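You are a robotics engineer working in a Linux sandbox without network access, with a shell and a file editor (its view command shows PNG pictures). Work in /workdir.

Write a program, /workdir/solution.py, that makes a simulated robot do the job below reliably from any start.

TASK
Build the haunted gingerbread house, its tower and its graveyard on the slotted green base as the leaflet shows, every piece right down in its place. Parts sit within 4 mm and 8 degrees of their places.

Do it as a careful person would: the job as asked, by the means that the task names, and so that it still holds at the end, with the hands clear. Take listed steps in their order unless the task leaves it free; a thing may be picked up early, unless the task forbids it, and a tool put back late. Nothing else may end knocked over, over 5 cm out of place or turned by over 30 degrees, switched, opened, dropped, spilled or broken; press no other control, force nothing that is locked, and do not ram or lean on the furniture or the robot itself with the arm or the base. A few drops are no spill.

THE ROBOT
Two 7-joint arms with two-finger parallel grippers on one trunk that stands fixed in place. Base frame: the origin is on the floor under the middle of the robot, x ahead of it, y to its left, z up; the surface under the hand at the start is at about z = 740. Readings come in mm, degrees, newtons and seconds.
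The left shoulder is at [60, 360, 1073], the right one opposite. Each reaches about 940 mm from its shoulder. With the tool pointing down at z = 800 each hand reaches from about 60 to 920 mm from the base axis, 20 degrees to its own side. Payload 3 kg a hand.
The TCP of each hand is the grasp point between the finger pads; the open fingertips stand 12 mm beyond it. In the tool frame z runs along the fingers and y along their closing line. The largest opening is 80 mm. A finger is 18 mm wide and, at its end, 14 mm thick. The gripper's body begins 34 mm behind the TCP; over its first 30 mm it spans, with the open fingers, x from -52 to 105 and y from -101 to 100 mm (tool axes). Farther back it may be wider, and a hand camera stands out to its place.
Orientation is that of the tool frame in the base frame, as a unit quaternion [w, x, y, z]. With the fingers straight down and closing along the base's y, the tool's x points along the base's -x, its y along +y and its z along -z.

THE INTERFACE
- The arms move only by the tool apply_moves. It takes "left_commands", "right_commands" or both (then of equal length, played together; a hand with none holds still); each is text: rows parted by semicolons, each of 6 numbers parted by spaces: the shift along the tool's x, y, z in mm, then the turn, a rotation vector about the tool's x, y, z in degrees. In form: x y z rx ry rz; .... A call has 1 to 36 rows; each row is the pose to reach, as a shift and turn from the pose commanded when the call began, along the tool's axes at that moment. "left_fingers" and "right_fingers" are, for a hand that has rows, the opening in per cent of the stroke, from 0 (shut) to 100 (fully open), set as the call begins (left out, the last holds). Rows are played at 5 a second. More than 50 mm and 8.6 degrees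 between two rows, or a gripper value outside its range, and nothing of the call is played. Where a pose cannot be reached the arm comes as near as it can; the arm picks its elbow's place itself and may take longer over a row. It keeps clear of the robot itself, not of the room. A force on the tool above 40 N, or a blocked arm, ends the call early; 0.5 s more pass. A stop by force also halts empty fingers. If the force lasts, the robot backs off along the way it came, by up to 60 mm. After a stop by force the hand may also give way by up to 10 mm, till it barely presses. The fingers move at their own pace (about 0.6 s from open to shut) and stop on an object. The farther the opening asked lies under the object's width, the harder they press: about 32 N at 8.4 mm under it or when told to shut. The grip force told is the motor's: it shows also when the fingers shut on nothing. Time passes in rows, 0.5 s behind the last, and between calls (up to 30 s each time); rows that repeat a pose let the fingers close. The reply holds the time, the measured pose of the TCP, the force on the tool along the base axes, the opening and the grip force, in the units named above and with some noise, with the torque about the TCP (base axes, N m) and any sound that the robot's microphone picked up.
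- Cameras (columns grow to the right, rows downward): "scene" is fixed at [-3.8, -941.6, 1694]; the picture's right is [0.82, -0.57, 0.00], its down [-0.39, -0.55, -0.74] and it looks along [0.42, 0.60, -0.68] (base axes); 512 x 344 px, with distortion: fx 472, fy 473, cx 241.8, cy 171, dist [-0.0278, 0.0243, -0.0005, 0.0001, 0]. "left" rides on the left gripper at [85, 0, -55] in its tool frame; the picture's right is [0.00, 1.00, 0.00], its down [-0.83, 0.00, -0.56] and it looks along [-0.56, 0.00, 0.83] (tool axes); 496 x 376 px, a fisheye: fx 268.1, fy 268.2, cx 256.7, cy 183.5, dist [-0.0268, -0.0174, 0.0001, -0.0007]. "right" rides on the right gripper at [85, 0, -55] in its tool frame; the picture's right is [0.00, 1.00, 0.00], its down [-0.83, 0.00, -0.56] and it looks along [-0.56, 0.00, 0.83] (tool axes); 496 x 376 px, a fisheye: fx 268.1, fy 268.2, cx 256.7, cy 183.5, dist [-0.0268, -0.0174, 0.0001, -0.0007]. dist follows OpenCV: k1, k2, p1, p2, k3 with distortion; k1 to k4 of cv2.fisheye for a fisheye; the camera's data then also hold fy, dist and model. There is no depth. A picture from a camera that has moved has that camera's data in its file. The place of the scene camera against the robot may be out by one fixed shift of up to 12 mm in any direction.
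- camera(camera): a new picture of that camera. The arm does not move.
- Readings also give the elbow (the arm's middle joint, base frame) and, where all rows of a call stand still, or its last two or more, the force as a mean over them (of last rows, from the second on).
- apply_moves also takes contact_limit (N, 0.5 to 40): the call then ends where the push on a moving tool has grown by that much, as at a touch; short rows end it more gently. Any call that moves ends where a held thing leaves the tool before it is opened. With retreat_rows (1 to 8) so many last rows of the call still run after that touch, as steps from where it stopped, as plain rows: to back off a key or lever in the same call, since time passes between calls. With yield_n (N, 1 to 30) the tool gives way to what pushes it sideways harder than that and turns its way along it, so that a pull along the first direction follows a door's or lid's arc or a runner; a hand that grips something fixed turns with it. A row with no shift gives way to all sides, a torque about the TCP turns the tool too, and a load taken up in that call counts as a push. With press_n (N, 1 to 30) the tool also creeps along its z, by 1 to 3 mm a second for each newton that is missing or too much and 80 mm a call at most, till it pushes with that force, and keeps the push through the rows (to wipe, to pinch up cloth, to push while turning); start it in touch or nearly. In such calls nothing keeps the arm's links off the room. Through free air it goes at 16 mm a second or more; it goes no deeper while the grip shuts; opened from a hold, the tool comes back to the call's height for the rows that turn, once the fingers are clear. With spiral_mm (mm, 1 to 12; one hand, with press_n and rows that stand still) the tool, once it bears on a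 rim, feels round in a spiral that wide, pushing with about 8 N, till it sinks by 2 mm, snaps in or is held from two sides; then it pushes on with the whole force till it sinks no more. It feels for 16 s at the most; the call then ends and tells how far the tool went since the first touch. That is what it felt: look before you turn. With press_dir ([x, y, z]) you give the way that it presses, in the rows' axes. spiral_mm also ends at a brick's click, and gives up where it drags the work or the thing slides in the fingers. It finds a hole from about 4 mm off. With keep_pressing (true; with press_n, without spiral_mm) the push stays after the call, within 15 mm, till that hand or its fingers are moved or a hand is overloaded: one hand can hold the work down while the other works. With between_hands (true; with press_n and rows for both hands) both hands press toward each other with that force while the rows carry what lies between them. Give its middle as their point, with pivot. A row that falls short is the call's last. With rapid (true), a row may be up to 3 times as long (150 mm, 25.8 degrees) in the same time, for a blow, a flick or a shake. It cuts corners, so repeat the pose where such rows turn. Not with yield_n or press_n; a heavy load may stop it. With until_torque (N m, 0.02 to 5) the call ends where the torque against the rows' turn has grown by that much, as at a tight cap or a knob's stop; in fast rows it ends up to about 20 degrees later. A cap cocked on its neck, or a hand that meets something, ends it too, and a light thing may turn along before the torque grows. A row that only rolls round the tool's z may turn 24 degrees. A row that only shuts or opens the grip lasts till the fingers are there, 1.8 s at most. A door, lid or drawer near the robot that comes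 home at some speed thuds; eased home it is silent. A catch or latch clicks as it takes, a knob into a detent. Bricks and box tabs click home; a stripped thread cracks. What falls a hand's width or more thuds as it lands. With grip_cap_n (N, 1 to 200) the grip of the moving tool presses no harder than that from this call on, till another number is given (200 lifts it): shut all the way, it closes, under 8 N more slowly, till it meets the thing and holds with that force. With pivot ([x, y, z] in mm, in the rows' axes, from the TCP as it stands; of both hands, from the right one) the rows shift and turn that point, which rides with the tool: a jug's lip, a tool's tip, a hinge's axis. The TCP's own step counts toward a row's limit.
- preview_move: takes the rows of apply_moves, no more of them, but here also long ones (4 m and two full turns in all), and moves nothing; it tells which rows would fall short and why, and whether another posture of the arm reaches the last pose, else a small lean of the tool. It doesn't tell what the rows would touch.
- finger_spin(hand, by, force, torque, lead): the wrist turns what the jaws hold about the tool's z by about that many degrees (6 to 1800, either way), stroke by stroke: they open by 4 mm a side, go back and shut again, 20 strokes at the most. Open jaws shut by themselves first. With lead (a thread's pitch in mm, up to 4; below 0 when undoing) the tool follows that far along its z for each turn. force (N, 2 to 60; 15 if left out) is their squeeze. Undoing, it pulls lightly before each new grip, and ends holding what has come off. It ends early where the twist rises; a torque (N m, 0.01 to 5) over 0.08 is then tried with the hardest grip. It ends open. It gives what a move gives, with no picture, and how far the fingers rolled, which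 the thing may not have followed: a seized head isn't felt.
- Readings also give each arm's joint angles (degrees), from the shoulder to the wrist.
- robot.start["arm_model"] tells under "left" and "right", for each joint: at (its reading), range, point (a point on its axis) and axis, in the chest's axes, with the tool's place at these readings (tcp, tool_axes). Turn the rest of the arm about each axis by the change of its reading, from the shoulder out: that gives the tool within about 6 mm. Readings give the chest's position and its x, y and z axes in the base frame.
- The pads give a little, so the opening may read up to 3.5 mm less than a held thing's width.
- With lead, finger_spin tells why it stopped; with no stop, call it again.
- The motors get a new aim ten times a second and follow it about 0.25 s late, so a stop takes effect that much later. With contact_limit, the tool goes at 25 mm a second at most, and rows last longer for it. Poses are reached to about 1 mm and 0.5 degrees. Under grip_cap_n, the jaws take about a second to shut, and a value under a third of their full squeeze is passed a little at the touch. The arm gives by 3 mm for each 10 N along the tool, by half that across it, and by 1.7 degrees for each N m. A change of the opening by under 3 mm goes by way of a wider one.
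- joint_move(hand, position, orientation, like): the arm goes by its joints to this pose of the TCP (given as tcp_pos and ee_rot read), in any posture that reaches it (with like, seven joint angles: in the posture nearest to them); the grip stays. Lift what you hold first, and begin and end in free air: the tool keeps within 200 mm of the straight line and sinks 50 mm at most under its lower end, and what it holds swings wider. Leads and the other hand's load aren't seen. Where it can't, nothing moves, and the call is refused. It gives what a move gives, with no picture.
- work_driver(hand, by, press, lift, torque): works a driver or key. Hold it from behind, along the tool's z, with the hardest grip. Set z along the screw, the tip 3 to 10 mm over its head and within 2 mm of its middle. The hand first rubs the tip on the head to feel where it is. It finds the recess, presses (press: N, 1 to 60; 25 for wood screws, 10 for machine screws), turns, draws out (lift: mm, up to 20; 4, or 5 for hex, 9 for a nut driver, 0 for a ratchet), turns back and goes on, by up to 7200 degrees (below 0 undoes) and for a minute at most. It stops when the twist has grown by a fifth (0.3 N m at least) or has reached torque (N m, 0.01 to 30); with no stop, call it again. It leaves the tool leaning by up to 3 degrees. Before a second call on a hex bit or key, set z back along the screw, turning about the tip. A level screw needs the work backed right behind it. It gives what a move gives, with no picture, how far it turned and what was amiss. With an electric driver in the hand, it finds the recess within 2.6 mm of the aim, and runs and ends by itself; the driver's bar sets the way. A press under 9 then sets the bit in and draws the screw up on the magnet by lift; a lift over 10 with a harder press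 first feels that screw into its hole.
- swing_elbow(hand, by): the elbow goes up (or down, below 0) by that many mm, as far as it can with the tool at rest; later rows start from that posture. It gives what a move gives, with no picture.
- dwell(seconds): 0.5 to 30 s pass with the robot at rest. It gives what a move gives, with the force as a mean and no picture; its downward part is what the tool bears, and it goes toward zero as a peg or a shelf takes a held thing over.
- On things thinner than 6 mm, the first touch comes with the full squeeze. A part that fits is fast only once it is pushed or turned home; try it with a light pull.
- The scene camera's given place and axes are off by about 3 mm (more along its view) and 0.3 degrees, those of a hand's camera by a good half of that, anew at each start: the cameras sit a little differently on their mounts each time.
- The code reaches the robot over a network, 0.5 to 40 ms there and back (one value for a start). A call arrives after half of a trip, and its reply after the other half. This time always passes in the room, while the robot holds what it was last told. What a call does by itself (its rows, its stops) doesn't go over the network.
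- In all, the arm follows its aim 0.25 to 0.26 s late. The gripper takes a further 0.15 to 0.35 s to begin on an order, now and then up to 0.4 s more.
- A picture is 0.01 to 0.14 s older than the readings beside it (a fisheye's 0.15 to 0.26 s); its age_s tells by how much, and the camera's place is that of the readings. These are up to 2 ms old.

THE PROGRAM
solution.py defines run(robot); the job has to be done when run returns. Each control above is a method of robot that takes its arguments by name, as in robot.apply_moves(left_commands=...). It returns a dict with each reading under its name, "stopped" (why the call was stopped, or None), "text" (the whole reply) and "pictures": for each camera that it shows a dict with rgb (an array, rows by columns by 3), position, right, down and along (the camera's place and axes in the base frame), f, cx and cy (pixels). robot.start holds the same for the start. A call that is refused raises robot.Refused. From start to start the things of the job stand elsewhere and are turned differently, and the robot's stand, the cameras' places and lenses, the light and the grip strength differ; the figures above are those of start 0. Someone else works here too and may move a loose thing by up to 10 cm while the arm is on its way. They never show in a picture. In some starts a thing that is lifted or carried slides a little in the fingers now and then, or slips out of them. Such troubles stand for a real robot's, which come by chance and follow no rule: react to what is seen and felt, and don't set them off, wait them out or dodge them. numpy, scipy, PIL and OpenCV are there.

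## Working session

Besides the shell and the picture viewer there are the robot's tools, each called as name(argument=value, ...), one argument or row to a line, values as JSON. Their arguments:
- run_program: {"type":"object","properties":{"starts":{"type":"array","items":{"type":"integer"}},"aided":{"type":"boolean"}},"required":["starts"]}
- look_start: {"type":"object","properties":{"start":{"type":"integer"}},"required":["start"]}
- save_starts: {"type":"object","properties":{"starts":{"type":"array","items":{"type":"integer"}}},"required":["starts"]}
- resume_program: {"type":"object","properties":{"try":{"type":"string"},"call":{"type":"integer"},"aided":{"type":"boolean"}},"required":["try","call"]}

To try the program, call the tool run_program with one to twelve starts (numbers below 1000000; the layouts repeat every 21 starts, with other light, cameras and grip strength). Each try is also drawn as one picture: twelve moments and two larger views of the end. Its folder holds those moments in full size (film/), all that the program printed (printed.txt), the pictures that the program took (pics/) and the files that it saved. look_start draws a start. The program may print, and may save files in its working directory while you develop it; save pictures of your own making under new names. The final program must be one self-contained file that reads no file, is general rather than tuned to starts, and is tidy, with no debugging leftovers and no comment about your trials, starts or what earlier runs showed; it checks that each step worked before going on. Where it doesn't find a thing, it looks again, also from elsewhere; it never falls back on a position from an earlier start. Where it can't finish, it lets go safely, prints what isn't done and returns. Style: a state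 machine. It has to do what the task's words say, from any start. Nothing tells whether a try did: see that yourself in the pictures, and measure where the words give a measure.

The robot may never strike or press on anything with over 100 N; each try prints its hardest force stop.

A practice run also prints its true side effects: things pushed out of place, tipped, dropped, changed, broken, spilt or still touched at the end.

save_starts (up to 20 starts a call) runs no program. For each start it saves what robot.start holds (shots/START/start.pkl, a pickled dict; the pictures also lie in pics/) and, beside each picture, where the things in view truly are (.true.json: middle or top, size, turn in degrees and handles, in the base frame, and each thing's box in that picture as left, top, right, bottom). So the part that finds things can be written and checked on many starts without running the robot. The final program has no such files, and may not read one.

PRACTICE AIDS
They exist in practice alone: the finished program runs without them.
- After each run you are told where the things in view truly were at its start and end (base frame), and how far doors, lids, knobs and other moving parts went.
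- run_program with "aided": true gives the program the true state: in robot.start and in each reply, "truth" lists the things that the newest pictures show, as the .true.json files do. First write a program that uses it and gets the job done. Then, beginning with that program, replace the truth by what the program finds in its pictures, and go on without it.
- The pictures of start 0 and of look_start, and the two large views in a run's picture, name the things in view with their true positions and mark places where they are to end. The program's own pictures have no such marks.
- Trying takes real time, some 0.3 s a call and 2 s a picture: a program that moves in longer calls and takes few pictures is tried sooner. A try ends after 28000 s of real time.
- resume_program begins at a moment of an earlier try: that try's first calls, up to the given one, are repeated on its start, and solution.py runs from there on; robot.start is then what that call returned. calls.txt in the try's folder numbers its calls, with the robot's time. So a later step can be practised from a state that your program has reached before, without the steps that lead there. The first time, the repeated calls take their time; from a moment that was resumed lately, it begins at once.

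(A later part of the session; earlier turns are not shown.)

```bash
cd /workdir && ls dev dev/src runs && cat dev/src/10_geom.py
```

```text
dev:
a.png
b.png
build.py
c.png
cam.py
e1.py
feas.py
held.py
lay.py
lay2.py
leaf.py
mv.py
sheet.py
sheet_left0.png
sheet_left1.png
sheet_right0.png
sheet_right1.png
sheet_scene0.png
sheet_scene1.png
sol.py
src
tw.py

dev/src:
10_geom.py
20_kit.py
30_arm.py
40_world.py

runs:
002_start1
004_start0
005_start0
006_start21
007_start21
008_start21
009_start28
"""Builds the haunted gingerbread house on its slotted base, in the order of the leaflet.

Every part is modelled as a few convex solids. The models are fitted to the hand cameras'
pictures, grasps are chosen against them, and a state machine (class Builder) takes each part
from where it is seen to its place. Lengths are in mm, angles in degrees, poses are 4x4 matrices.
"""
from dataclasses import dataclass, field
from enum import Enum, auto
from itertools import product

import cv2
import numpy as np
from scipy.spatial import ConvexHull
from scipy.spatial.transform import Rotation

# ----------------------------------------------------------------------------------------------
# Geometry
# ----------------------------------------------------------------------------------------------

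UP = np.array([0.0, 0.0, 1.0])


def pose_of(place=(0, 0, 0), rotation=np.eye(3)):
    pose = np.eye(4)
    pose[:3, :3], pose[:3, 3] = rotation, place
    return pose


def shift(x=0.0, y=0.0, z=0.0):
    return pose_of((x, y, z))


def turn(x=0.0, y=0.0, z=0.0):
    """The turn by a rotation vector, as a pose."""
    return pose_of(rotation=Rotation.from_rotvec([x, y, z], degrees=True).as_matrix())


def inverse(pose):
    return np.linalg.inv(pose)


def carry(pose, points):
    """The points, given in the frame of the pose, in the frame outside it."""
    return points @ pose[:3, :3].T + pose[:3, 3]


def unit(vectors):
    return vectors / np.maximum(np.linalg.norm(vectors, axis=-1, keepdims=True), 1e-9)


def dot(a, b):
    return (a * b).sum(-1)


def rotation_vector(rotation):
    return Rotation.from_matrix(rotation).as_rotvec(degrees=True)


def angle_between(a, b):
    return np.degrees(np.arccos(np.clip(dot(unit(a), unit(b)), -1, 1)))


def yaw_of(pose):
    return np.degrees(np.arctan2(pose[1, 0], pose[0, 0]))


def apart(a, b):
    """The distance and the angle between two poses."""
    return np.linalg.norm(a[:3, 3] - b[:3, 3]), np.linalg.norm(rotation_vector(a[:3, :3].T @ b[:3, :3]))


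def along_line(a, b, spacing):
    """Points spread evenly between a and b, and the length that each stands for."""
    length = np.linalg.norm(b - a)
    count = max(1, round(length / spacing))
    return a + np.outer((np.arange(count) + 0.5) / count, b - a), length / count


# A point on an edge: its direction, the normals of the two faces, and the way into the material.
EDGE = np.dtype([("at", float, 3), ("along", float, 3), ("one", float, 3), ("other", float, 3),
                 ("inward", float, 3), ("length", float), ("colour", int)])
# A point on a face.
SPOT = np.dtype([("at", float, 3), ("normal", float, 3), ("area", float), ("colour", int)])


def edge_points(a, b, one, other, inward, colour, spacing):
    points, length = along_line(a, b, spacing)
    return [(p, unit(b - a), one, other, unit(inward), length, colour) for p in points]


class Solid:
    """A convex piece of one colour."""

    def __init__(self, corners, colour, spacing=3.5):
        hull = ConvexHull(np.array(corners, float))
        self.colour, self.corners = colour, hull.points[hull.vertices]
        self.planes = np.unique(hull.equations.round(4), axis=0)
        edges, spots = [], []
        for i, triangle in enumerate(hull.simplices):
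            normal = hull.equations[i, :3]
            for k, j in enumerate(hull.neighbors[i]):
                beside = hull.equations[j, :3]
                if j > i and normal @ beside < 0.9999:
                    a, b = hull.points[np.delete(triangle, k)]
                    edges += edge_points(a, b, normal, beside, -normal - beside, colour, spacing)
            a, b, c = hull.points[triangle]
            area = np.linalg.norm(np.cross(b - a, c - a)) / 2
            count = max(1, round(area / (1.6 * spacing) ** 2))
            for n in range(count):
                u, v = np.sqrt((n + 0.5) / count), (0.5 + 0.618 * n) % 1
                spots.append((a + u * (b - a + v * (c - b)), normal, area / count, colour))
        self.edges, self.spots = np.array(edges, EDGE), np.array(spots, SPOT)

    def outside(self, points):
        """How far the points lie outside the solid (below zero: inside)."""
        return (points @ self.planes[:, :3].T + self.planes[:, 3]).max(-1)

    def entry(self, eye, rays):
        """How far each ray from the eye runs until it enters the solid (inf if it misses)."""
        slope = rays @ self.planes[:, :3].T
        reach = -(self.planes[:, :3] @ eye + self.planes[:, 3]) / np.where(slope == 0, 1e-12, slope)
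        enter = np.where(slope < 0, reach, 0).max(1)
        return np.where(enter < np.where(slope >= 0, reach, np.inf).min(1), enter, np.inf)


def block(x, y, z, colour, spacing=3.5):
    return Solid(list(product(x, y, z)), colour, spacing)


def square(width, z, colour):
    return block((-width / 2, width / 2), (-width / 2, width / 2), z, colour)


def plate(outline, thickness, colour):
    """A flat piece with this outline in x and z."""
    return Solid([(x, y, z) for x, z in outline for y in (-thickness / 2, thickness / 2)], colour)


def circle(radius, count=20):
    angles = np.linspace(0, 2 * np.pi, count, endpoint=False)
    return radius * np.column_stack([np.cos(angles), np.sin(angles)])


def lathe(profile, colour):
    """A round piece about z with this profile of radius and height."""
    return Solid([(x, y, z) for radius, z in profile for x, y in circle(radius)], colour)


def rectangle(width, depth):
    return np.array([(-1, -1), (1, -1), (1, 1), (-1, 1)]) * (width / 2, depth / 2)


def rim(outline, middle, colour, hollow=False, spacing=6.0):
    """The edge points of a level outline, with the colour inside it or, if hollow, around it."""
    corners = np.column_stack([outline, np.zeros(len(outline))]) + middle
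    edges = []
    for a, b in zip(corners, np.roll(corners, -1, 0)):
        inward = np.cross(UP, b - a) * (-1 if hollow else 1)
        edges += edge_points(a, b, UP, -UP, inward, colour, spacing)
    return np.array(edges, EDGE)


class Shape:
    """Convex solids that move as one. Its picture is told by their edges, or by the rims given."""

    def __init__(self, solids, rims=None):
        self.solids = solids
        self.corners = np.concatenate([s.corners for s in solids])
        self.middle = (self.corners.min(0) + self.corners.max(0)) / 2
        self.radius = np.linalg.norm(self.corners - self.middle, axis=1).max()
        edges, spots = np.concatenate([s.edges for s in solids]), np.concatenate([s.spots for s in solids])
        self.spots = spots[self.outside(spots["at"] + 0.3 * spots["normal"]) > 0]
        self.edges = edges if rims is None else np.concatenate(rims)
        self.skin = np.concatenate([self.corners, edges["at"], self.spots["at"]])

    def outside(self, points):
        return np.min([s.outside(points) for s in self.solids], axis=0)

    def entry(self, pose, eye, rays):
        """How far each ray runs until it meets the shape at this pose."""
        eye, rays = carry(inverse(pose), eye), rays @ pose[:3, :3]
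        reach = np.full(len(rays), np.inf)
        near = np.linalg.norm(np.cross(rays, self.middle - eye), axis=1) < self.radius
        if near.any():
            reach[near] = np.min([s.entry(eye, rays[near]) for s in self.solids], axis=0)
        return reach

    def outline(self, pose, eye):
        """The edge points that the eye sees against something else: places, outward ways, records."""
        eye, edges = carry(inverse(pose), eye), self.edges
        sight = unit(edges["at"] - eye)
        keep = dot(sight, edges["one"]) * dot(sight, edges["other"]) < 0
        edges, sight = edges[keep], sight[keep]
        outward = np.cross(sight, edges["along"])
        edges["length"] *= np.linalg.norm(outward, axis=1)
        outward = -unit(outward) * np.sign(dot(outward, edges["inward"]))[:, None]
        flat = dot(edges["one"], edges["other"]) < -0.999
        beside, reach = unit(edges["at"] + 0.7 * outward - eye), np.linalg.norm(edges["at"] - eye, axis=1)
        keep = np.ones(len(edges), bool)
        for solid in self.solids:
            met = solid.entry(eye, beside)
            hidden = np.where(edges["colour"] == solid.colour, met < np.inf, met < reach + 1)
            keep &= np.where(flat, met > reach - 6, ~hidden)
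        return carry(pose, edges["at"][keep]), outward[keep] @ pose[:3, :3].T, edges[keep]
```

```bash
cd /workdir && cat dev/src/20_kit.py dev/src/30_arm.py
```

```text
# ----------------------------------------------------------------------------------------------
# The kit. A part's frame has z up and its origin where the part's tab or peg meets its body.
# ----------------------------------------------------------------------------------------------

(GREY, BLUE, WOOD, GREEN, PAPER, BISCUIT, PURPLE, ORANGE, SUGAR, BRICK, STONE, LIQUORICE, YELLOW,
 BLACK) = range(14)

TABLE_Z, RACK_Z, BASE_Z = 740.0, 764.5, 768.0
PEG, PANEL, PLAY = 9.5, 7.0, 1.0
PAD_Z = 4.0


@dataclass
class Grasp:
    """A way to hold a part: the tool's pose in the part's frame. Grasps that the part's symmetry
    turns into each other share a family."""
    tool: np.ndarray
    width: float
    cost: float
    family: tuple


@dataclass
class Kind:
    """A sort of part. holds: (pad middle, slant of the closing line, headings of that line,
    width, cost). turns: in how many headings it looks the same. rests: tilts at which it lies."""
    name: str
    shape: Shape
    holds: list
    turns: int = 2
    rests: tuple = (0,)
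    peg: str = ""
    marks: tuple = ()
    grasps: list = field(default_factory=list)


ACROSS, ALONG, SQUARE, ROUND = (0, 180), (90, 270), (0, 90, 180, 270), tuple(range(0, 360, 15))


def tab(length, colour):
    return block((-length / 2, length / 2), (-PANEL / 2, PANEL / 2), (-PEG, 0), colour)


def round_peg(colour):
    return lathe([(6.0, -PEG), (6.9, 1 - PEG), (6.9, 0)], colour)


def face_holds(*places):
    """Holds across a panel's thickness at these (x, z, cost) and at their mirror images."""
    return [((side * x, 0, z), 0, ACROSS, PANEL, cost) for x, z, cost in places for side in {1, -1 if x else 1}]


def gable(name, tab_length):
    wall = plate([(-45, 0), (45, 0), (45, 59.5), (0, 104.5), (-45, 59.5)], PANEL, BISCUIT)
    holds = face_holds((0, 84, 0), (0, 91, 0.3), (12, 76, 0.1), (23, 65, 0.2), (34, 52, 0.4), (34, 32, 0.8))
    return Kind(name, Shape([wall, tab(tab_length, BISCUIT)]), holds)


def side_wall():
    wall = block((-30.5, 30.5), (-PANEL / 2, PANEL / 2), (0, 58), BISCUIT)
    holds = face_holds((0, 47, 0), (0, 53, 0.4), (20, 48, 0.3), (23, 53, 0.8))
    holds += [((0, 0, 47), 0, ALONG, 61, 0.3), ((0, 0, 53), 0, ALONG, 61, 0.6), ((0, 0, 32), 0, ALONG, 61, 0.4)]
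    return Kind("side wall", Shape([wall, tab(40, BISCUIT)]), holds)


def fence():
    solids = [tab(56, STONE), block((-36.5, 36.5), (-PANEL / 2, PANEL / 2), (0, 7), STONE),
              block((-36.5, 36.5), (-PANEL / 2, PANEL / 2), (14.5, 19), STONE)]
    solids += [plate([(x - 3.5, 7), (x + 3.5, 7), (x + 3.5, 23), (x, 28.5), (x - 3.5, 23)], PANEL, STONE)
               for x in range(-33, 34, 11)]
    holds = face_holds((0, 14, 0), (0, 20, 0.3), (11, 16, 0.2), (22, 16, 0.4), (27.5, 19, 0.8))
    return Kind("fence", Shape(solids), holds + [((0, 0, 15), 0, ALONG, 73, 1.5)])


def gravestone():
    head = [(x, 22 + z) for x, z in circle(13, 16) if z > -1] + [(-13, 0), (13, 0)]
    holds = face_holds((0, 20, 0), (0, 27, 0.2), (6, 23, 0.3), (8, 27, 0.6))
    holds += [((0, 0, 18), 0, ALONG, 26, 0.2), ((0, 0, 25), 0, ALONG, 26, 0.5)]
    holds += [((0, 0, 22), slant, ALONG, 27.5, 1.5) for slant in (-25, 25)]
    return Kind("gravestone", Shape([plate(head, PANEL, STONE), tab(16, STONE)]), holds)


def tree():
    solids = [tab(21.5, LIQUORICE), block((-12.5, 12.5), (-PANEL / 2, PANEL / 2), (0, 6), LIQUORICE),
              plate([(-5, 6), (5, 6), (4.2, 79), (0, 82), (-4.2, 79)], PANEL, LIQUORICE)]
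    for side in (-1, 1):
        for a, b, radius in (((0, 32), (18, 44), 3), ((18, 44), (20, 58), 3),
                             ((0, 62), (12, 73), 2.6), ((12, 73), (13.5, 87), 2.6)):
            ends = [(side * (x + u), z + v) for x, z in (a, b) for u, v in circle(radius, 8)]
            solids.append(plate(ends, PANEL, LIQUORICE))
    holds = face_holds((0, 68, 0), (0, 75, 0.3), (0, 58, 0.3))
    holds += [((0, 0, 81), 0, ALONG, 32, 1.0), ((0, 0, 55), 0, ALONG, 46, 0.8)]
    return Kind("tree", Shape(solids), holds)


def roof():
    slopes = [plate([(0, 51.3), (0, 58.6), (side * 58, 3.6), (side * 54.4, 0)], 92, PURPLE) for side in (-1, 1)]
    solids = slopes + [square(22, (48, 73), PURPLE)]
    return Kind("roof", Shape(solids), [((0, 0, 68), 0, ACROSS, 22, 0.2), ((0, 0, 71), 0, ACROSS, 22, 0.4),
                                        ((0, 0, 63), 0, ALONG, 22, 0), ((0, 0, 67), 0, ALONG, 22, 0.2)])


def drum(name, radius, height, window_z):
    body = lathe([(radius, 0), (radius, height)], BISCUIT)
    holds = [((0, 0, height - drop), 0, ROUND, 2 * radius, cost) for drop, cost in ((22, 0), (13, 0.1), (6, 0.5))]
    windows = [(carry(turn(z=heading), np.array([0, -radius, window_z])), YELLOW) for heading in (0, 120, 240)]
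    return Kind(name, Shape([body, round_peg(BISCUIT)]), holds, 3, (0, 90), "round", windows)


def spire():
    solids = [lathe([(20, 0), (21, 5), (19.5, 11), (15, 18), (10.5, 25)], PURPLE),
              lathe([(10.5, 25), (5, 36), (0.8, 48.5)], PURPLE), round_peg(PURPLE)]
    holds = [((0, 0, 7), 0, ROUND, 42, 0), ((0, 0, 12), 0, ROUND, 42, 0.2)]
    return Kind("spire", Shape(solids), holds, len(ROUND), (0, 31, 116), "round")


def chimney():
    solids = [square(12, (-PEG, 0), BRICK), square(18, (0, 19.5), BRICK), square(22, (19.5, 24.5), SUGAR)]
    holds = [((0, 0, 17), 0, SQUARE, 22, 0), ((0, 0, 22), 0, SQUARE, 22, 0.2)]
    return Kind("chimney", Shape(solids), holds, 4, (0, 84, 180), "square")


def pumpkin():
    solids = [lathe([(7, 0), (12, 3), (14.5, 9), (14.5, 12), (12, 18), (6, 21)], ORANGE), round_peg(ORANGE),
              square(3.5, (21, 26), LIQUORICE)]
    holds = [((0, 0, 12), 0, ROUND, 29, 0), ((0, 0, 15), 0, ROUND, 29, 0.3)]
    return Kind("pumpkin", Shape(solids), holds, len(ROUND), (0, 60, 130), "round")


def ghost():
    body = lathe([(14, 0), (13.2, 12), (11.5, 26), (9, 34), (5, 40), (1, 42)], SUGAR)
    holds = [((0, 0, 13), 0, ROUND, 27.5, 0), ((0, 0, 20), 0, ROUND, 26.5, 0.2), ((0, 0, 27), 0, ROUND, 25, 0.6)]
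    face = [(np.array(p), BLACK) for p in ((-4, -10, 29), (4, -10, 29), (0, -12, 21))]
    return Kind("ghost", Shape([body, round_peg(SUGAR)]), holds, 1, (0, 96), "round", face)


KINDS = {kind.name: kind for kind in (
    side_wall(), gable("window gable", 70), gable("door gable", 50), roof(), drum("wide drum", 20, 52, 25),
    drum("slim drum", 16, 40, 22), spire(), chimney(), pumpkin(), ghost(), tree(), gravestone(), fence())}


@dataclass
class Place:
    """Where the leaflet puts a part: its pose on the base, or on the part named."""
    step: int
    kind: str
    pose: np.ndarray
    on: str = "base"
    part: object = None


def leaflet_places():
    return [Place(2, "side wall", shift(-66.5, 30) @ turn(z=90)), Place(2, "side wall", shift(16.5, 30) @ turn(z=90)),
            Place(2, "window gable", shift(-25, 65)), Place(3, "door gable", shift(-25, -5)),
            Place(4, "roof", shift(-25, 30, 53.2)),
            Place(5, "wide drum", shift(72, 42)), Place(5, "slim drum", shift(z=52), "wide drum"),
            Place(6, "spire", shift(z=40), "slim drum"), Place(6, "chimney", shift(z=73), "roof"),
            Place(7, "pumpkin", shift(-66, -40)), Place(7, "ghost", shift(-108, -34)),
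            Place(7, "tree", shift(-110, 40)),
            Place(8, "gravestone", shift(32, -36)), Place(8, "gravestone", shift(70, -36)),
            Place(8, "gravestone", shift(108, -36)),
            Place(9, "fence", shift(-90, -76)), Place(9, "fence", shift(70, -76))]


def base_shape():
    """The green base, with its origin in the middle of its top."""
    slots = [(-25, 65, 70, PANEL), (-25, -5, 50, PANEL), (-66.5, 30, PANEL, 40), (16.5, 30, PANEL, 40),
             (-110, 40, 22, PANEL), (32, -36, 16, PANEL), (70, -36, 16, PANEL), (108, -36, 16, PANEL),
             (-90, -76, 56, PANEL), (70, -76, 56, PANEL)]
    rims = [rim(rectangle(w + PLAY, d + PLAY), (x, y, 0), GREEN, hollow=True) for x, y, w, d in slots]
    rims += [rim(circle(7.5, 10), (x, y, 0), GREEN, hollow=True) for x, y in ((72, 42), (-108, -34), (-66, -40))]
    rims += [rim(rectangle(24, 11), (-25 + 2 * (-1) ** n, -20 - 15 * n, 0.6), GREEN, hollow=True) for n in range(5)]
    rims.append(rim(rectangle(284, 184), (0, 0, 0), GREEN, spacing=10))
    return Shape([block((-142, 142), (-92, 92), (-16, 0), GREEN, 7)], rims)


# The bench is the mat with its two racks; its origin is the mat's middle, level with the racks' tops.
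RACK_SLOTS = [("window gable", -215, 100), ("tree", -320, 100), ("door gable", -215, 10), ("side wall", -320, 10),
              ("side wall", -215, -45), ("fence", -320, -45), ("fence", -215, -100),
              ("gravestone", 195, -112), ("gravestone", 253, -112), ("gravestone", 311, -112)]
RACK_HOLES = [("round", 195, 0), ("round", 265, 0), ("round", 335, 0), ("round", 195, -60), ("round", 265, -60),
              ("square", 335, -60)]


def bench_shape():
    slabs = [((-385, 385), (-163, 163), (-24.5, -12.5), BLUE), ((-365, -165), (-125, 120), (-12.5, 0), WOOD),
             ((165, 365), (-130, 30), (-12.5, 0), WOOD)]
    rims = [rim(rectangle(np.ptp(x), np.ptp(y)), (np.mean(x), np.mean(y), z[1]), colour, spacing=12)
            for x, y, z, colour in slabs]
    rims += [rim(circle(7.5, 10) if peg == "round" else rectangle(13, 13), (x, y, 0), WOOD, hollow=True)
             for peg, x, y in RACK_HOLES]
    return Shape([block(*slab, 9) for slab in slabs], rims)


def leaflet_shape():
    """The leaning sheet, with its origin in the middle of its foot."""
    sheet = [(x, y + thick, z) for x in (-210, 210) for y, z in ((0, 2), (142, 264)) for thick in (0, 3)]
    return Shape([Solid(sheet, PAPER, 9)])


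BASE, BENCH, LEAFLET = base_shape(), bench_shape(), leaflet_shape()


# ----------------------------------------------------------------------------------------------
# The robot's body
# ----------------------------------------------------------------------------------------------

HANDS = ("left", "right")
OTHER = {"left": "right", "right": "left"}
STROKE = 80.0
DOWN = turn(y=180)
# The hand's camera in the tool's frame; its axes are the picture's right, down and line of sight.
LENS = pose_of((85, 0, -55), np.array([[0, 1, 0], [-0.8263, 0, -0.5632], [-0.5632, 0, 0.8263]]).T)

# Boxes (x, y, z ranges in the tool's frame): a finger, with y counted from its pad, and the hand.
FINGER = [((-9, 9), (0, 13.4), (-4.5, 12.4)), ((-10, 10), (8, 19.5), (-13, -4.5)), ((-10.5, 10.5), (10, 26), (-34, -13))]
PALM = [((-18, 18), (-96, 96), (-42, -34)), ((-22, 22), (-103, 103), (-78, -40)), ((-30, 30), (-103, 103), (-105, -78)),
        ((-52, -22), (-16, 16), (-82, -43)), ((74, 110), (-14, 14), (-80, -45)), ((28, 76), (-6, 6), (-97, -66)),
        ((-45, 45), (-45, 45), (-200, -100)), ((0, 80), (-80, 0), (-150, -105)), ((-8, 8), (-100, -45), (-122, -105))]
PALM_MARGIN = 2.5
CUBE = np.array(list(product((-1, 1), repeat=3)))


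def gripper_boxes(gap, least_gap=None):
    """Middles and half sizes of the gripper's boxes, the fingers swept from least_gap to gap."""
    least_gap = gap if least_gap is None else least_gap
    fingers = np.array(FINGER, float)
    fingers[:, 1] += (least_gap / 2, gap / 2)
    boxes = np.concatenate([fingers, fingers * [[1], [-1], [1]], PALM])
    halves = np.abs(boxes[..., 1] - boxes[..., 0]) / 2
    halves[2 * len(FINGER):] += PALM_MARGIN
    return boxes.mean(-1), halves


def box_distance(points, boxes, far=30.0):
    """The least distance from the points to the boxes, up to far (below zero: inside)."""
    middles, halves = boxes
    near = ((points > (middles - halves).min(0) - far) & (points < (middles + halves).max(0) + far)).all(1)
    if not near.any():
        return far
    beyond = np.abs(points[near, None] - middles) - halves
    deepest = beyond.max(-1).min()
    return deepest if deepest < 0 else min(far, np.sqrt((np.maximum(beyond, 0) ** 2).sum(-1).min()))


def grasps_of(kind):
    """All grasps of a kind: each hold, with the tool leaning about the closing line."""
    if kind.grasps:
        return kind.grasps
    for number, (middle, slant, headings, width, cost) in enumerate(kind.holds):
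        for heading, lean in product(headings, range(-90, 91, 10 if len(headings) < 5 else 15)):
            tool = shift(*middle) @ turn(y=slant) @ turn(z=heading) @ turn(y=lean) @ DOWN @ shift(z=-PAD_Z)
            if slant:
                tool = tool @ shift(z=-6)
            if box_distance(carry(inverse(tool), kind.shape.skin), gripper_boxes(width + 3)) > -0.6:
                alike = [turn(z=360 * n / kind.turns) @ tool for n in range(kind.turns)]
                family = min(tuple((pose[:3, 1:] * (20, 20, 1)).round(1).ravel()) for pose in alike)
                kind.grasps.append(Grasp(tool, width, cost, family))
    return kind.grasps


class Arm:
    """An arm's kinematics, from the robot's own description. Works on many postures at once."""

    def __init__(self, model, chest):
        self.at = np.array(model["at"], float)
        self.low, self.high = np.array(model["range"], float).T
        self.points = carry(chest, np.array(model["point"], float))
        self.axes = unit(np.array(model["axis"], float)) @ chest[:3, :3].T
        tool_axes = Rotation.from_matrix(np.array(model["tool_axes"], float).T).as_matrix()
        self.tool = chest @ pose_of(model["tcp"], tool_axes)
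        self.shoulder = self.points[0]
        self.roll_sign = np.sign(self.axes[6] @ self.tool[:3, 2])

    def forward(self, joints):
        """The tool's poses, and a point on each joint's axis with that axis."""
        moved = np.tile(np.eye(4), (len(joints), 1, 1))
        points, axes = [], []
        for point, axis, change in zip(self.points, self.axes, np.radians(joints - self.at).T):
            points.append(moved[:, :3, :3] @ point + moved[:, :3, 3])
            axes.append(moved[:, :3, :3] @ axis)
            cross = np.cross(np.eye(3), axis)
            step = np.tile(np.eye(4), (len(joints), 1, 1))
            step[:, :3, :3] += np.sin(change)[:, None, None] * cross + (1 - np.cos(change))[:, None, None] * (cross @ cross)
            step[:, :3, 3] = point - step[:, :3, :3] @ point
            moved = moved @ step
        return moved @ self.tool, np.stack(points, 1), np.stack(axes, 1)

    def step_towards(self, joints, goals, ease):
        """One damped step towards the goals that also eases the elbow up. Returns joints and misses."""
        tools, points, axes = self.forward(joints)
        twist = Rotation.from_matrix(goals[:, :3, :3] @ tools[:, :3, :3].transpose(0, 2, 1)).as_rotvec()
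        error = np.hstack([(goals[:, :3, 3] - tools[:, :3, 3]) / 300, twist])
        miss = np.linalg.norm(error, axis=1)
        error *= np.minimum(1, 0.4 / np.maximum(miss, 1e-9))[:, None]
        rates = np.concatenate([np.cross(axes, tools[:, None, :3, 3] - points) / 300, axes], 2)
        wish = -ease * np.radians(joints) * (0, 0, 1, 0, 0.3, 0, 0)
        stiffness = rates.transpose(0, 2, 1) @ rates + (1e-4 + 0.05 * miss ** 2)[:, None, None] * np.eye(6)
        wanted = error - (wish[:, None] @ rates)[:, 0]
        change = (rates @ np.linalg.solve(stiffness, wanted[..., None]))[..., 0] + wish
        joints = joints + np.degrees(np.clip(change, -0.4, 0.4))
        joints[:, :6] = np.clip(joints[:, :6], self.low[:6] + (4, 4, 4, 24, 4, 6), self.high[:6] - 4)
        return joints, 300 * miss

    def solve(self, goals):
        """An elbow-up posture for each goal, and its strain (inf where it is out of reach)."""
        goals = np.array(goals).reshape(-1, 4, 4)
        reach = goals[:, :3, 3] - 200 * goals[:, :3, 2] - self.shoulder
        joints = np.tile([0.0, 25, 0, 105, 0, 50, 0], (len(goals), 1))
        joints[:, 0] = np.degrees(np.arctan2(reach[:, 1], reach[:, 0])) * np.sign(self.axes[0, 2])
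        off = self.forward(joints)[0][:, :3, :3].transpose(0, 2, 1) @ goals[:, :3, :3]
        joints[:, 6] = self.roll_sign * np.degrees(np.arctan2(off[:, 1, 0] - off[:, 0, 1], off[:, 0, 0] + off[:, 1, 1]))
        for ease in [0.3] * 14 + [0.0] * 8:
            joints, miss = self.step_towards(joints, goals, ease)
        middle = (self.low[6] + self.high[6]) / 2
        joints[:, 6] = (joints[:, 6] - middle + 180) % 360 - 180 + middle
        return joints, np.where(miss < 0.5, self.strain(joints), np.inf)

    def strain(self, joints):
        """A cost for postures near full stretch, near a straight wrist or near a joint's end."""
        room = np.minimum(joints - self.low, self.high - joints)
        cost = (np.maximum(0, 62 - joints[:, 3]) / 20) ** 2 + (np.maximum(0, 22 - joints[:, 5]) / 16) ** 2
        cost += ((np.maximum(0, 30 - room) / 20) ** 2 * (1, 1, 1, 0.3, 1, 0, 1)).sum(1) + (joints[:, 4] / 150) ** 2
        return np.where((room[:, 6] > 7) & (joints[:, 3] > 37), cost, np.inf)

    def follow(self, joints, goals):
        """The postures along a path of close poses, from these joints on; None if it loses the path."""
        postures, joints = [], np.array([joints], float)
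        for goal in goals:
            for ease in (0.05, 0, 0, 0):
                joints, miss = self.step_towards(joints, goal[None], ease)
            if miss[0] > 4 or not self.low[6] + 2 < joints[0, 6] < self.high[6] - 2:
                return None
            postures.append(joints[0])
        return np.array(postures)

    def balls(self, joints):
        """Balls (x, y, z, radius) that cover the arm, from the upper arm to the wrist."""
        tools, points, _ = self.forward(np.atleast_2d(joints))
        elbow, wrist = points[:, 3], points[:, 4]
        head = tools[:, :3, 3] - 207 * tools[:, :3, 2]
        chain = [((self.shoulder + elbow) / 2, 80), (elbow, 95), (wrist, 68), (head, 55)]
        chain += [(elbow + share * (wrist - elbow), 72) for share in (0.3, 0.55, 0.8)]
        return np.stack([np.column_stack([middle, np.full(len(tools), radius)]) for middle, radius in chain], 1)


# Balls that cover the hand, for keeping the two arms apart.
HAND_BALLS = np.array([(0, 0, -12, 30), (0, -72, -70, 45), (0, -25, -70, 48), (0, 25, -70, 48), (0, 72, -70, 45),
                       (0, -40, -10, 28), (0, 40, -10, 28), (90, 0, -63, 26), (-35, 0, -62, 30), (0, 0, -140, 55),
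                       (45, -45, -128, 40)], float)


def robot_balls(arm, joints, tool):
    return np.vstack([arm.balls(joints)[0], np.column_stack([carry(tool, HAND_BALLS[:, :3]), HAND_BALLS[:, 3]])])


def ball_gap(one, other):
    return (np.linalg.norm(one[:, None, :3] - other[:, :3], axis=2) - one[:, None, 3] - other[:, 3]).min()
```

```bash
cd /workdir && cat dev/src/40_world.py dev/tw.py dev/feas.py dev/cam.py dev/build.py dev/mv.py
```

```text
# ----------------------------------------------------------------------------------------------
# What is on the table, and how to take hold of it
# ----------------------------------------------------------------------------------------------

@dataclass(eq=False)
class Thing:
    """Something on the table; its pose is None while it has not been seen."""
    name: str
    shape: Shape
    kind: Kind = None
    pose: np.ndarray = None
    doubt: float = 0.0
    seated: bool = False

    @property
    def middle(self):
        return carry(self.pose, self.shape.middle)


class World:
    def __init__(self):
        self.base, self.bench, self.leaflet = Thing("base", BASE), Thing("bench", BENCH), Thing("leaflet", LEAFLET)
        self.places = leaflet_places()
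        self.parts = [Thing(place.kind, KINDS[place.kind].shape, KINDS[place.kind]) for place in self.places]

    def seen(self, *but):
        things = [self.base, self.bench, self.leaflet] + self.parts
        return [thing for thing in things if thing.pose is not None and thing not in but]

    def goal(self, place):
        """The pose that the part of this place is to have, as things stand now."""
        if place.on == "base":
            return self.base.pose @ place.pose
        below = next(other for other in self.places if other.kind == place.on)
        goal = self.goal(below) @ place.pose
        if below.part is not None:
            goal[:2, 3] = (below.part.pose @ place.pose)[:2, 3]
            if place.on == "roof":
                goal = goal @ turn(z=(yaw_of(below.part.pose) - yaw_of(goal) + 45) % 90 - 45)
        return goal

    def floor(self, points):
        """The height of the table, mat, rack or base under each point."""
        height = np.full(len(points), TABLE_Z)
        for slab in (self.bench, self.base):
            for solid in slab.shape.solids if slab.pose is not None else ():
                local, low, high = carry(inverse(slab.pose), points), solid.corners.min(0), solid.corners.max(0)
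                over = ((local[:, :2] > low[:2]) & (local[:, :2] < high[:2])).all(1)
                height[over] = np.maximum(height[over], slab.pose[2, 3] + high[2])
        return height

    def laid_down(self, shape, pose):
        """The pose moved up or down until the shape touches what is under it."""
        corners = carry(pose, shape.corners)
        return shift(z=(self.floor(corners) - corners[:, 2]).max()) @ pose


class Obstacles:
    """The world, less some things, as points to keep the gripper and the arm away from."""

    def __init__(self, world, *but):
        self.world = world
        clouds = [carry(thing.pose, thing.shape.skin) for thing in world.seen(*but)]
        for thing in world.seen(*but):
            if thing.doubt:
                clouds += [carry(thing.pose, thing.shape.skin[::3]) + thing.doubt * way for way in unit(CUBE)]
        self.points = np.concatenate(clouds)

    def around(self, middle, radius):
        self.points = self.points[np.linalg.norm(self.points - middle, axis=1) < radius]
        return self

    def hand_room(self, tool, boxes):
        """The least distance between the gripper's boxes at this pose and anything else."""
        corners = carry(tool, (boxes[0][:, None] + boxes[1][:, None] * CUBE).reshape(-1, 3))
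        lowest = corners[corners[:, 2] < BASE_Z + 30]
        room = (lowest[:, 2] - self.world.floor(lowest)).min() if len(lowest) else 30.0
        if room < 0:
            return room
        return min(room, box_distance((self.points - tool[:3, 3]) @ tool[:3, :3], boxes))

    def ball_room(self, balls):
        """The least distance between these balls and anything else."""
        points = self.points[::4]
        room = (balls[:, 2] - balls[:, 3]).min() - BASE_Z
        for ball in balls[balls[:, 2] - balls[:, 3] < points[:, 2].max() + 30]:
            room = min(room, np.sqrt(((points - ball[:3]) ** 2).sum(1).min()) - ball[3])
        return room


@dataclass
class Stance:
    """A hand at a part: the grasp, the tool's pose, the posture, and how far the fingers open."""
    grasp: Grasp
    tool: np.ndarray
    joints: np.ndarray
    opening: float
    cost: float


APPROACH, HOVER = 45.0, 22.0


def stances(world, arm, part, pose, picking, families=None):
    """For each family of grasps, the best stance of this arm for picking the part up from this
    pose, or for putting it down there."""
    grasps = [g for g in grasps_of(part.kind) if families is None or g.family in families]
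    grasps = [g for g in grasps if pose[2, :3] @ g.tool[:3, 2] < -0.15]
    if not grasps:
        return {}
    tools = np.array([pose @ g.tool for g in grasps])
    joints, strain = arm.solve(tools)
    strain = np.maximum(strain, arm.solve(shift(z=2 * HOVER) @ tools)[1])
    obstacles = Obstacles(world, part).around(pose[:3, 3], 420)
    balls, best = arm.balls(joints), {}
    for index in np.argsort(strain)[:np.isfinite(strain).sum()]:
        grasp, tool = grasps[index], tools[index]
        lean = angle_between(tool[:3, 2], -UP)
        cost = strain[index] + grasp.cost / 2 + (lean / 55) ** 2
        if picking and not part.seated:
            cost += (np.degrees(np.arcsin(abs(tool[2, 1]))) / 12) ** 2
        for slack, price in ((18, 0), (11, 0.4), (7, 1.2)) if picking else ((10, 0), (6, 0.3), (3.5, 0.8)):
            if cost + price >= getattr(best.get(grasp.family), "cost", np.inf):
                break
            opening = min(STROKE, grasp.width + slack)
            middles, halves = gripper_boxes(opening, grasp.width)
            swept = middles - (0, 0, APPROACH / 2), halves + (0, 0, APPROACH / 2)
            room = obstacles.hand_room(tool, swept)
            for rise in (12, 30, 2 * HOVER):
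                if room > 0.5:
                    room = min(room, obstacles.hand_room(shift(z=rise) @ tool, gripper_boxes(grasp.width)))
            if room > 0.5:
                room = min(room, obstacles.ball_room(balls[index]) - 5)
            if room > 0.5:
                total = cost + price + (max(0, 7 - room) / 3.5) ** 2
                if total < getattr(best.get(grasp.family), "cost", np.inf):
                    best[grasp.family] = Stance(grasp, tool, joints[index], opening, total)
            if room > 7 or room < -5:
                break
    return best


import sys,pickle,json,time; sys.path.insert(0,'/workdir/dev')
from sol import *
from lay import things
NAMES={'slotted garden base':'base','biscuit tree':'tree','chocolate roof':'roof','wide tower drum':'wide drum','slim tower drum':'slim drum','meringue ghost':'ghost'}
def start(s): return pickle.load(open(f'/workdir/shots/{s}/start.pkl','rb'))
def arms(st):
    chest=pose_of(st['chest position'],np.array(st['chest axes']).T)
    return {h:Arm(st['arm_model'][h],chest) for h in HANDS}
def true_world(s):
    w=World(); T=things(s); free=list(w.parts)
    for t in T:
        n=NAMES.get(t['name'],t['name']); c=t['centre']
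        if n=='base': w.base.pose=shift(c[0],c[1],BASE_Z)@turn(z=t['yaw']); continue
        if n=='door gable': w.bench.pose=shift(c[0]-10,c[1]-215,RACK_Z)@turn(z=-90)
        p=next(p for p in free if p.name==n); free.remove(p)
        p.pose=shift(*c)@turn(z=t['yaw'])@turn(x=t['tilt'] if t['tilt']>20 else 0)@shift(*-p.shape.middle)
        p.seated=any(n==r[0] for r in RACK_SLOTS)
        if p.seated: p.pose[2,3]=RACK_Z
    return w
from tw import *
for k in KINDS.values(): print(k.name,len(grasps_of(k)),len({g.family for g in k.grasps}),len(k.shape.skin),np.ptp(k.shape.corners,axis=0).round(1))
for s in map(int,sys.argv[1:]):
    t0=time.time(); w=true_world(s); A=arms(start(s)); out=[]
    for pl in w.places:
        best=(np.inf,); info=''
        cands=[p for p in w.parts if p.name==pl.kind and not any(q.part is p for q in w.places)]
        goal=w.goal(pl); pk={h:np.inf for h in HANDS}; pt=dict(pk)
        for h in HANDS:
            put=stances(w,A[h],cands[0],goal,False)
            pt[h]=min([v.cost for v in put.values()],default=np.inf)
            for p in cands:
                if p.pose is None: continue
                get=stances(w,A[h],p,p.pose,True)
                pk[h]=min([pk[h]]+[v.cost for v in get.values()])
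                for f in get.keys()&put.keys():
                    c=get[f].cost+put[f].cost
                    if c<best[0]: best=(c,h,p,get[f],put[f])
        p=best[2] if best[0]<np.inf else cands[0]
        p.pose=goal; pl.part=p; p.seated=True
        n=pl.kind[:6]
        if best[0]<np.inf: out.append(f"{n}:{best[1][0]}{best[0]:.1f}/w{best[3].grasp.width:.0f}/{angle_between(best[4].tool[:3,2],-UP):.0f}")
        else: out.append(f"**{n}(pk {pk['left']:.1f} {pk['right']:.1f} put {pt['left']:.1f} {pt['right']:.1f})")
    print(s,f'{time.time()-t0:.0f}s',' '.join(out),flush=True)
import numpy as np, cv2, json, pickle
class Cam:
    def __init__(s,p):
        s.p=np.array(p['position'],float)
        R=np.array([p['right'],p['down'],p['along']],float)
        u,_,vt=np.linalg.svd(R); s.R=u@vt
        s.f=p['f']; s.fy=p.get('fy',s.f); s.cx=p['cx']; s.cy=p['cy']; s.d=np.array(p['dist'],float); s.model=p['model']
        s.rgb=p.get('rgb')
    def proj(s,P):
        q=(np.asarray(P,float)-s.p)@s.R.T
        if s.model=='fisheye':
            r=np.hypot(q[...,0],q[...,1]); th=np.arctan2(r,q[...,2]); t2=th*th
            k=s.d; td=th*(1+t2*(k[0]+t2*(k[1]+t2*(k[2]+t2*k[3]))))
            sc=td/np.maximum(r,1e-9)
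            return np.stack([s.f*q[...,0]*sc+s.cx,s.fy*q[...,1]*sc+s.cy],-1)
        x=q[...,0]/q[...,2]; y=q[...,1]/q[...,2]; r2=x*x+y*y; k1,k2,p1,p2,k3=s.d
        g=1+r2*(k1+r2*(k2+r2*k3))
        return np.stack([s.f*(x*g+2*p1*x*y+p2*(r2+2*x*x))+s.cx,s.fy*(y*g+p1*(r2+2*y*y)+2*p2*x*y)+s.cy],-1)
    def ray(s,uv):
        uv=np.asarray(uv,float); x=(uv[...,0]-s.cx)/s.f; y=(uv[...,1]-s.cy)/s.fy
        if s.model=='fisheye':
            td=np.hypot(x,y); th=td.copy(); k=s.d
            for _ in range(12):
                t2=th*th; th=td/(1+t2*(k[0]+t2*(k[1]+t2*(k[2]+t2*k[3]))))
            sc=np.sin(th)/np.maximum(td,1e-9)
            q=np.stack([x*sc,y*sc,np.cos(th)],-1)
        else:
            x0,y0=x,y; k1,k2,p1,p2,k3=s.d
            for _ in range(8):
                r2=x*x+y*y; g=1+r2*(k1+r2*(k2+r2*k3))
                x,y=(x0-2*p1*x*y-p2*(r2+2*x*x))/g,(y0-p1*(r2+2*y*y)-2*p2*x*y)/g
            q=np.stack([x,y,np.ones_like(x)],-1); q/=np.linalg.norm(q,axis=-1,keepdims=True)
        return q@s.R
    def onz(s,uv,z):
        d=s.ray(uv); t=(z-s.p[2])/d[...,2]
        return s.p+d*t[...,None] if d.ndim>1 else s.p+d*t
def load(path):
    p=json.load(open(path.replace('.png','.json'))); p['rgb']=cv2.imread(path)[...,::-1].copy(); return Cam(p)
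def tri(pairs):
    A=np.zeros((3,3));b=np.zeros(3)
    for c,uv in pairs:
        d=c.ray(np.array(uv,float)); M=np.eye(3)-np.outer(d,d); A+=M; b+=M@c.p
    return np.linalg.solve(A,b)
def plane_view(c,o,ex,ey,w,h,res):
    "o: top-left corner"
    u,v=np.meshgrid(np.arange(int(w/res))*res,np.arange(int(h/res))*res)
    P=np.array(o,float)+u[...,None]*np.array(ex,float)+v[...,None]*np.array(ey,float)
    uv=c.proj(P).astype(np.float32)
    return cv2.remap(c.rgb,uv[...,0],uv[...,1],cv2.INTER_CUBIC)
def save(p,im): cv2.imwrite(p,im[...,::-1] if im.ndim==3 else im)
import glob,sys
src=''.join(open(f).read() for f in sorted(glob.glob('/workdir/dev/src/*.py'))).rstrip()+'\n'
open('/workdir/dev/sol.py','w').write(src)
if len(sys.argv)>1:
    extra=''.join('\n\n'+open(f'/workdir/dev/{a}.py').read() for a in sys.argv[1:] if a!='final')
    open('/workdir/solution.py','w').write(src+extra)
import numpy as np
from scipy.spatial.transform import Rotation as Rot
def q2R(q): return Rot.from_quat([q[1],q[2],q[3],q[0]]).as_matrix()
def R2q(R):
    q=Rot.from_matrix(R).as_quat(); return [q[3],q[0],q[1],q[2]]
DOWN=np.diag([-1.,1.,-1.])
def Rz(a): return Rot.from_euler('z',a,degrees=True).as_matrix()
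def Ry(a): return Rot.from_euler('y',a,degrees=True).as_matrix()
def Rx(a): return Rot.from_euler('x',a,degrees=True).as_matrix()
CAMP=np.array([85.,0,-55])
class Mv:
    def __init__(s,robot):
        s.r=robot; s.last=robot.start; s.cmd={h:s.pose(h) for h in('left','right')}
    def pose(s,h): return np.array(s.last[h+'_tcp_pos']),q2R(s.last[h+'_ee_rot'])
    def go(s,h,p,R,step=45,astep=8,hold=0,**kw):
        p=np.array(p,float)
        for _ in range(5):
            p0,R0=s.cmd[h]
            d=R0.T@(p-p0); w=Rot.from_matrix(R0.T@R).as_rotvec(degrees=True)
            n=max(1,int(np.ceil(np.linalg.norm(d)/step)),int(np.ceil(np.linalg.norm(w)/astep)))
            rows=[np.r_[d,w]*(i+1)/n for i in range(min(n,36-hold))]
            rows+=[rows[-1]]*hold
            s.last=s.r.apply_moves(**{h+'_commands':'; '.join(' '.join(f'{v:.3f}' for v in r) for r in rows)},**kw)
            s.cmd[h]=(p0+R0@rows[-1][:3],R0@Rot.from_rotvec(rows[-1][3:],degrees=True).as_matrix())
            if n<=36-hold or s.last['stopped']: break
        p1,R1=s.pose(h)
        if s.last['stopped'] or np.linalg.norm(p1-p)>6: s.cmd[h]=(p1,R1)
        print('go',h,np.round(p,1),'err',np.round(p1-p,1),np.round(Rot.from_matrix(R1@R.T).as_rotvec(degrees=True),2),s.last['stopped'],np.round(s.last[h+'_joint angles']),s.last[h+'_contact_force'],s.last[h+'_finger_gap'],s.last[h+'_gripper_force'])
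        return s.last
    def look(s,h,cp,R):
        s.go(h,np.array(cp,float)-R@CAMP,R,hold=2)
        return s.r.camera(camera=h)
```

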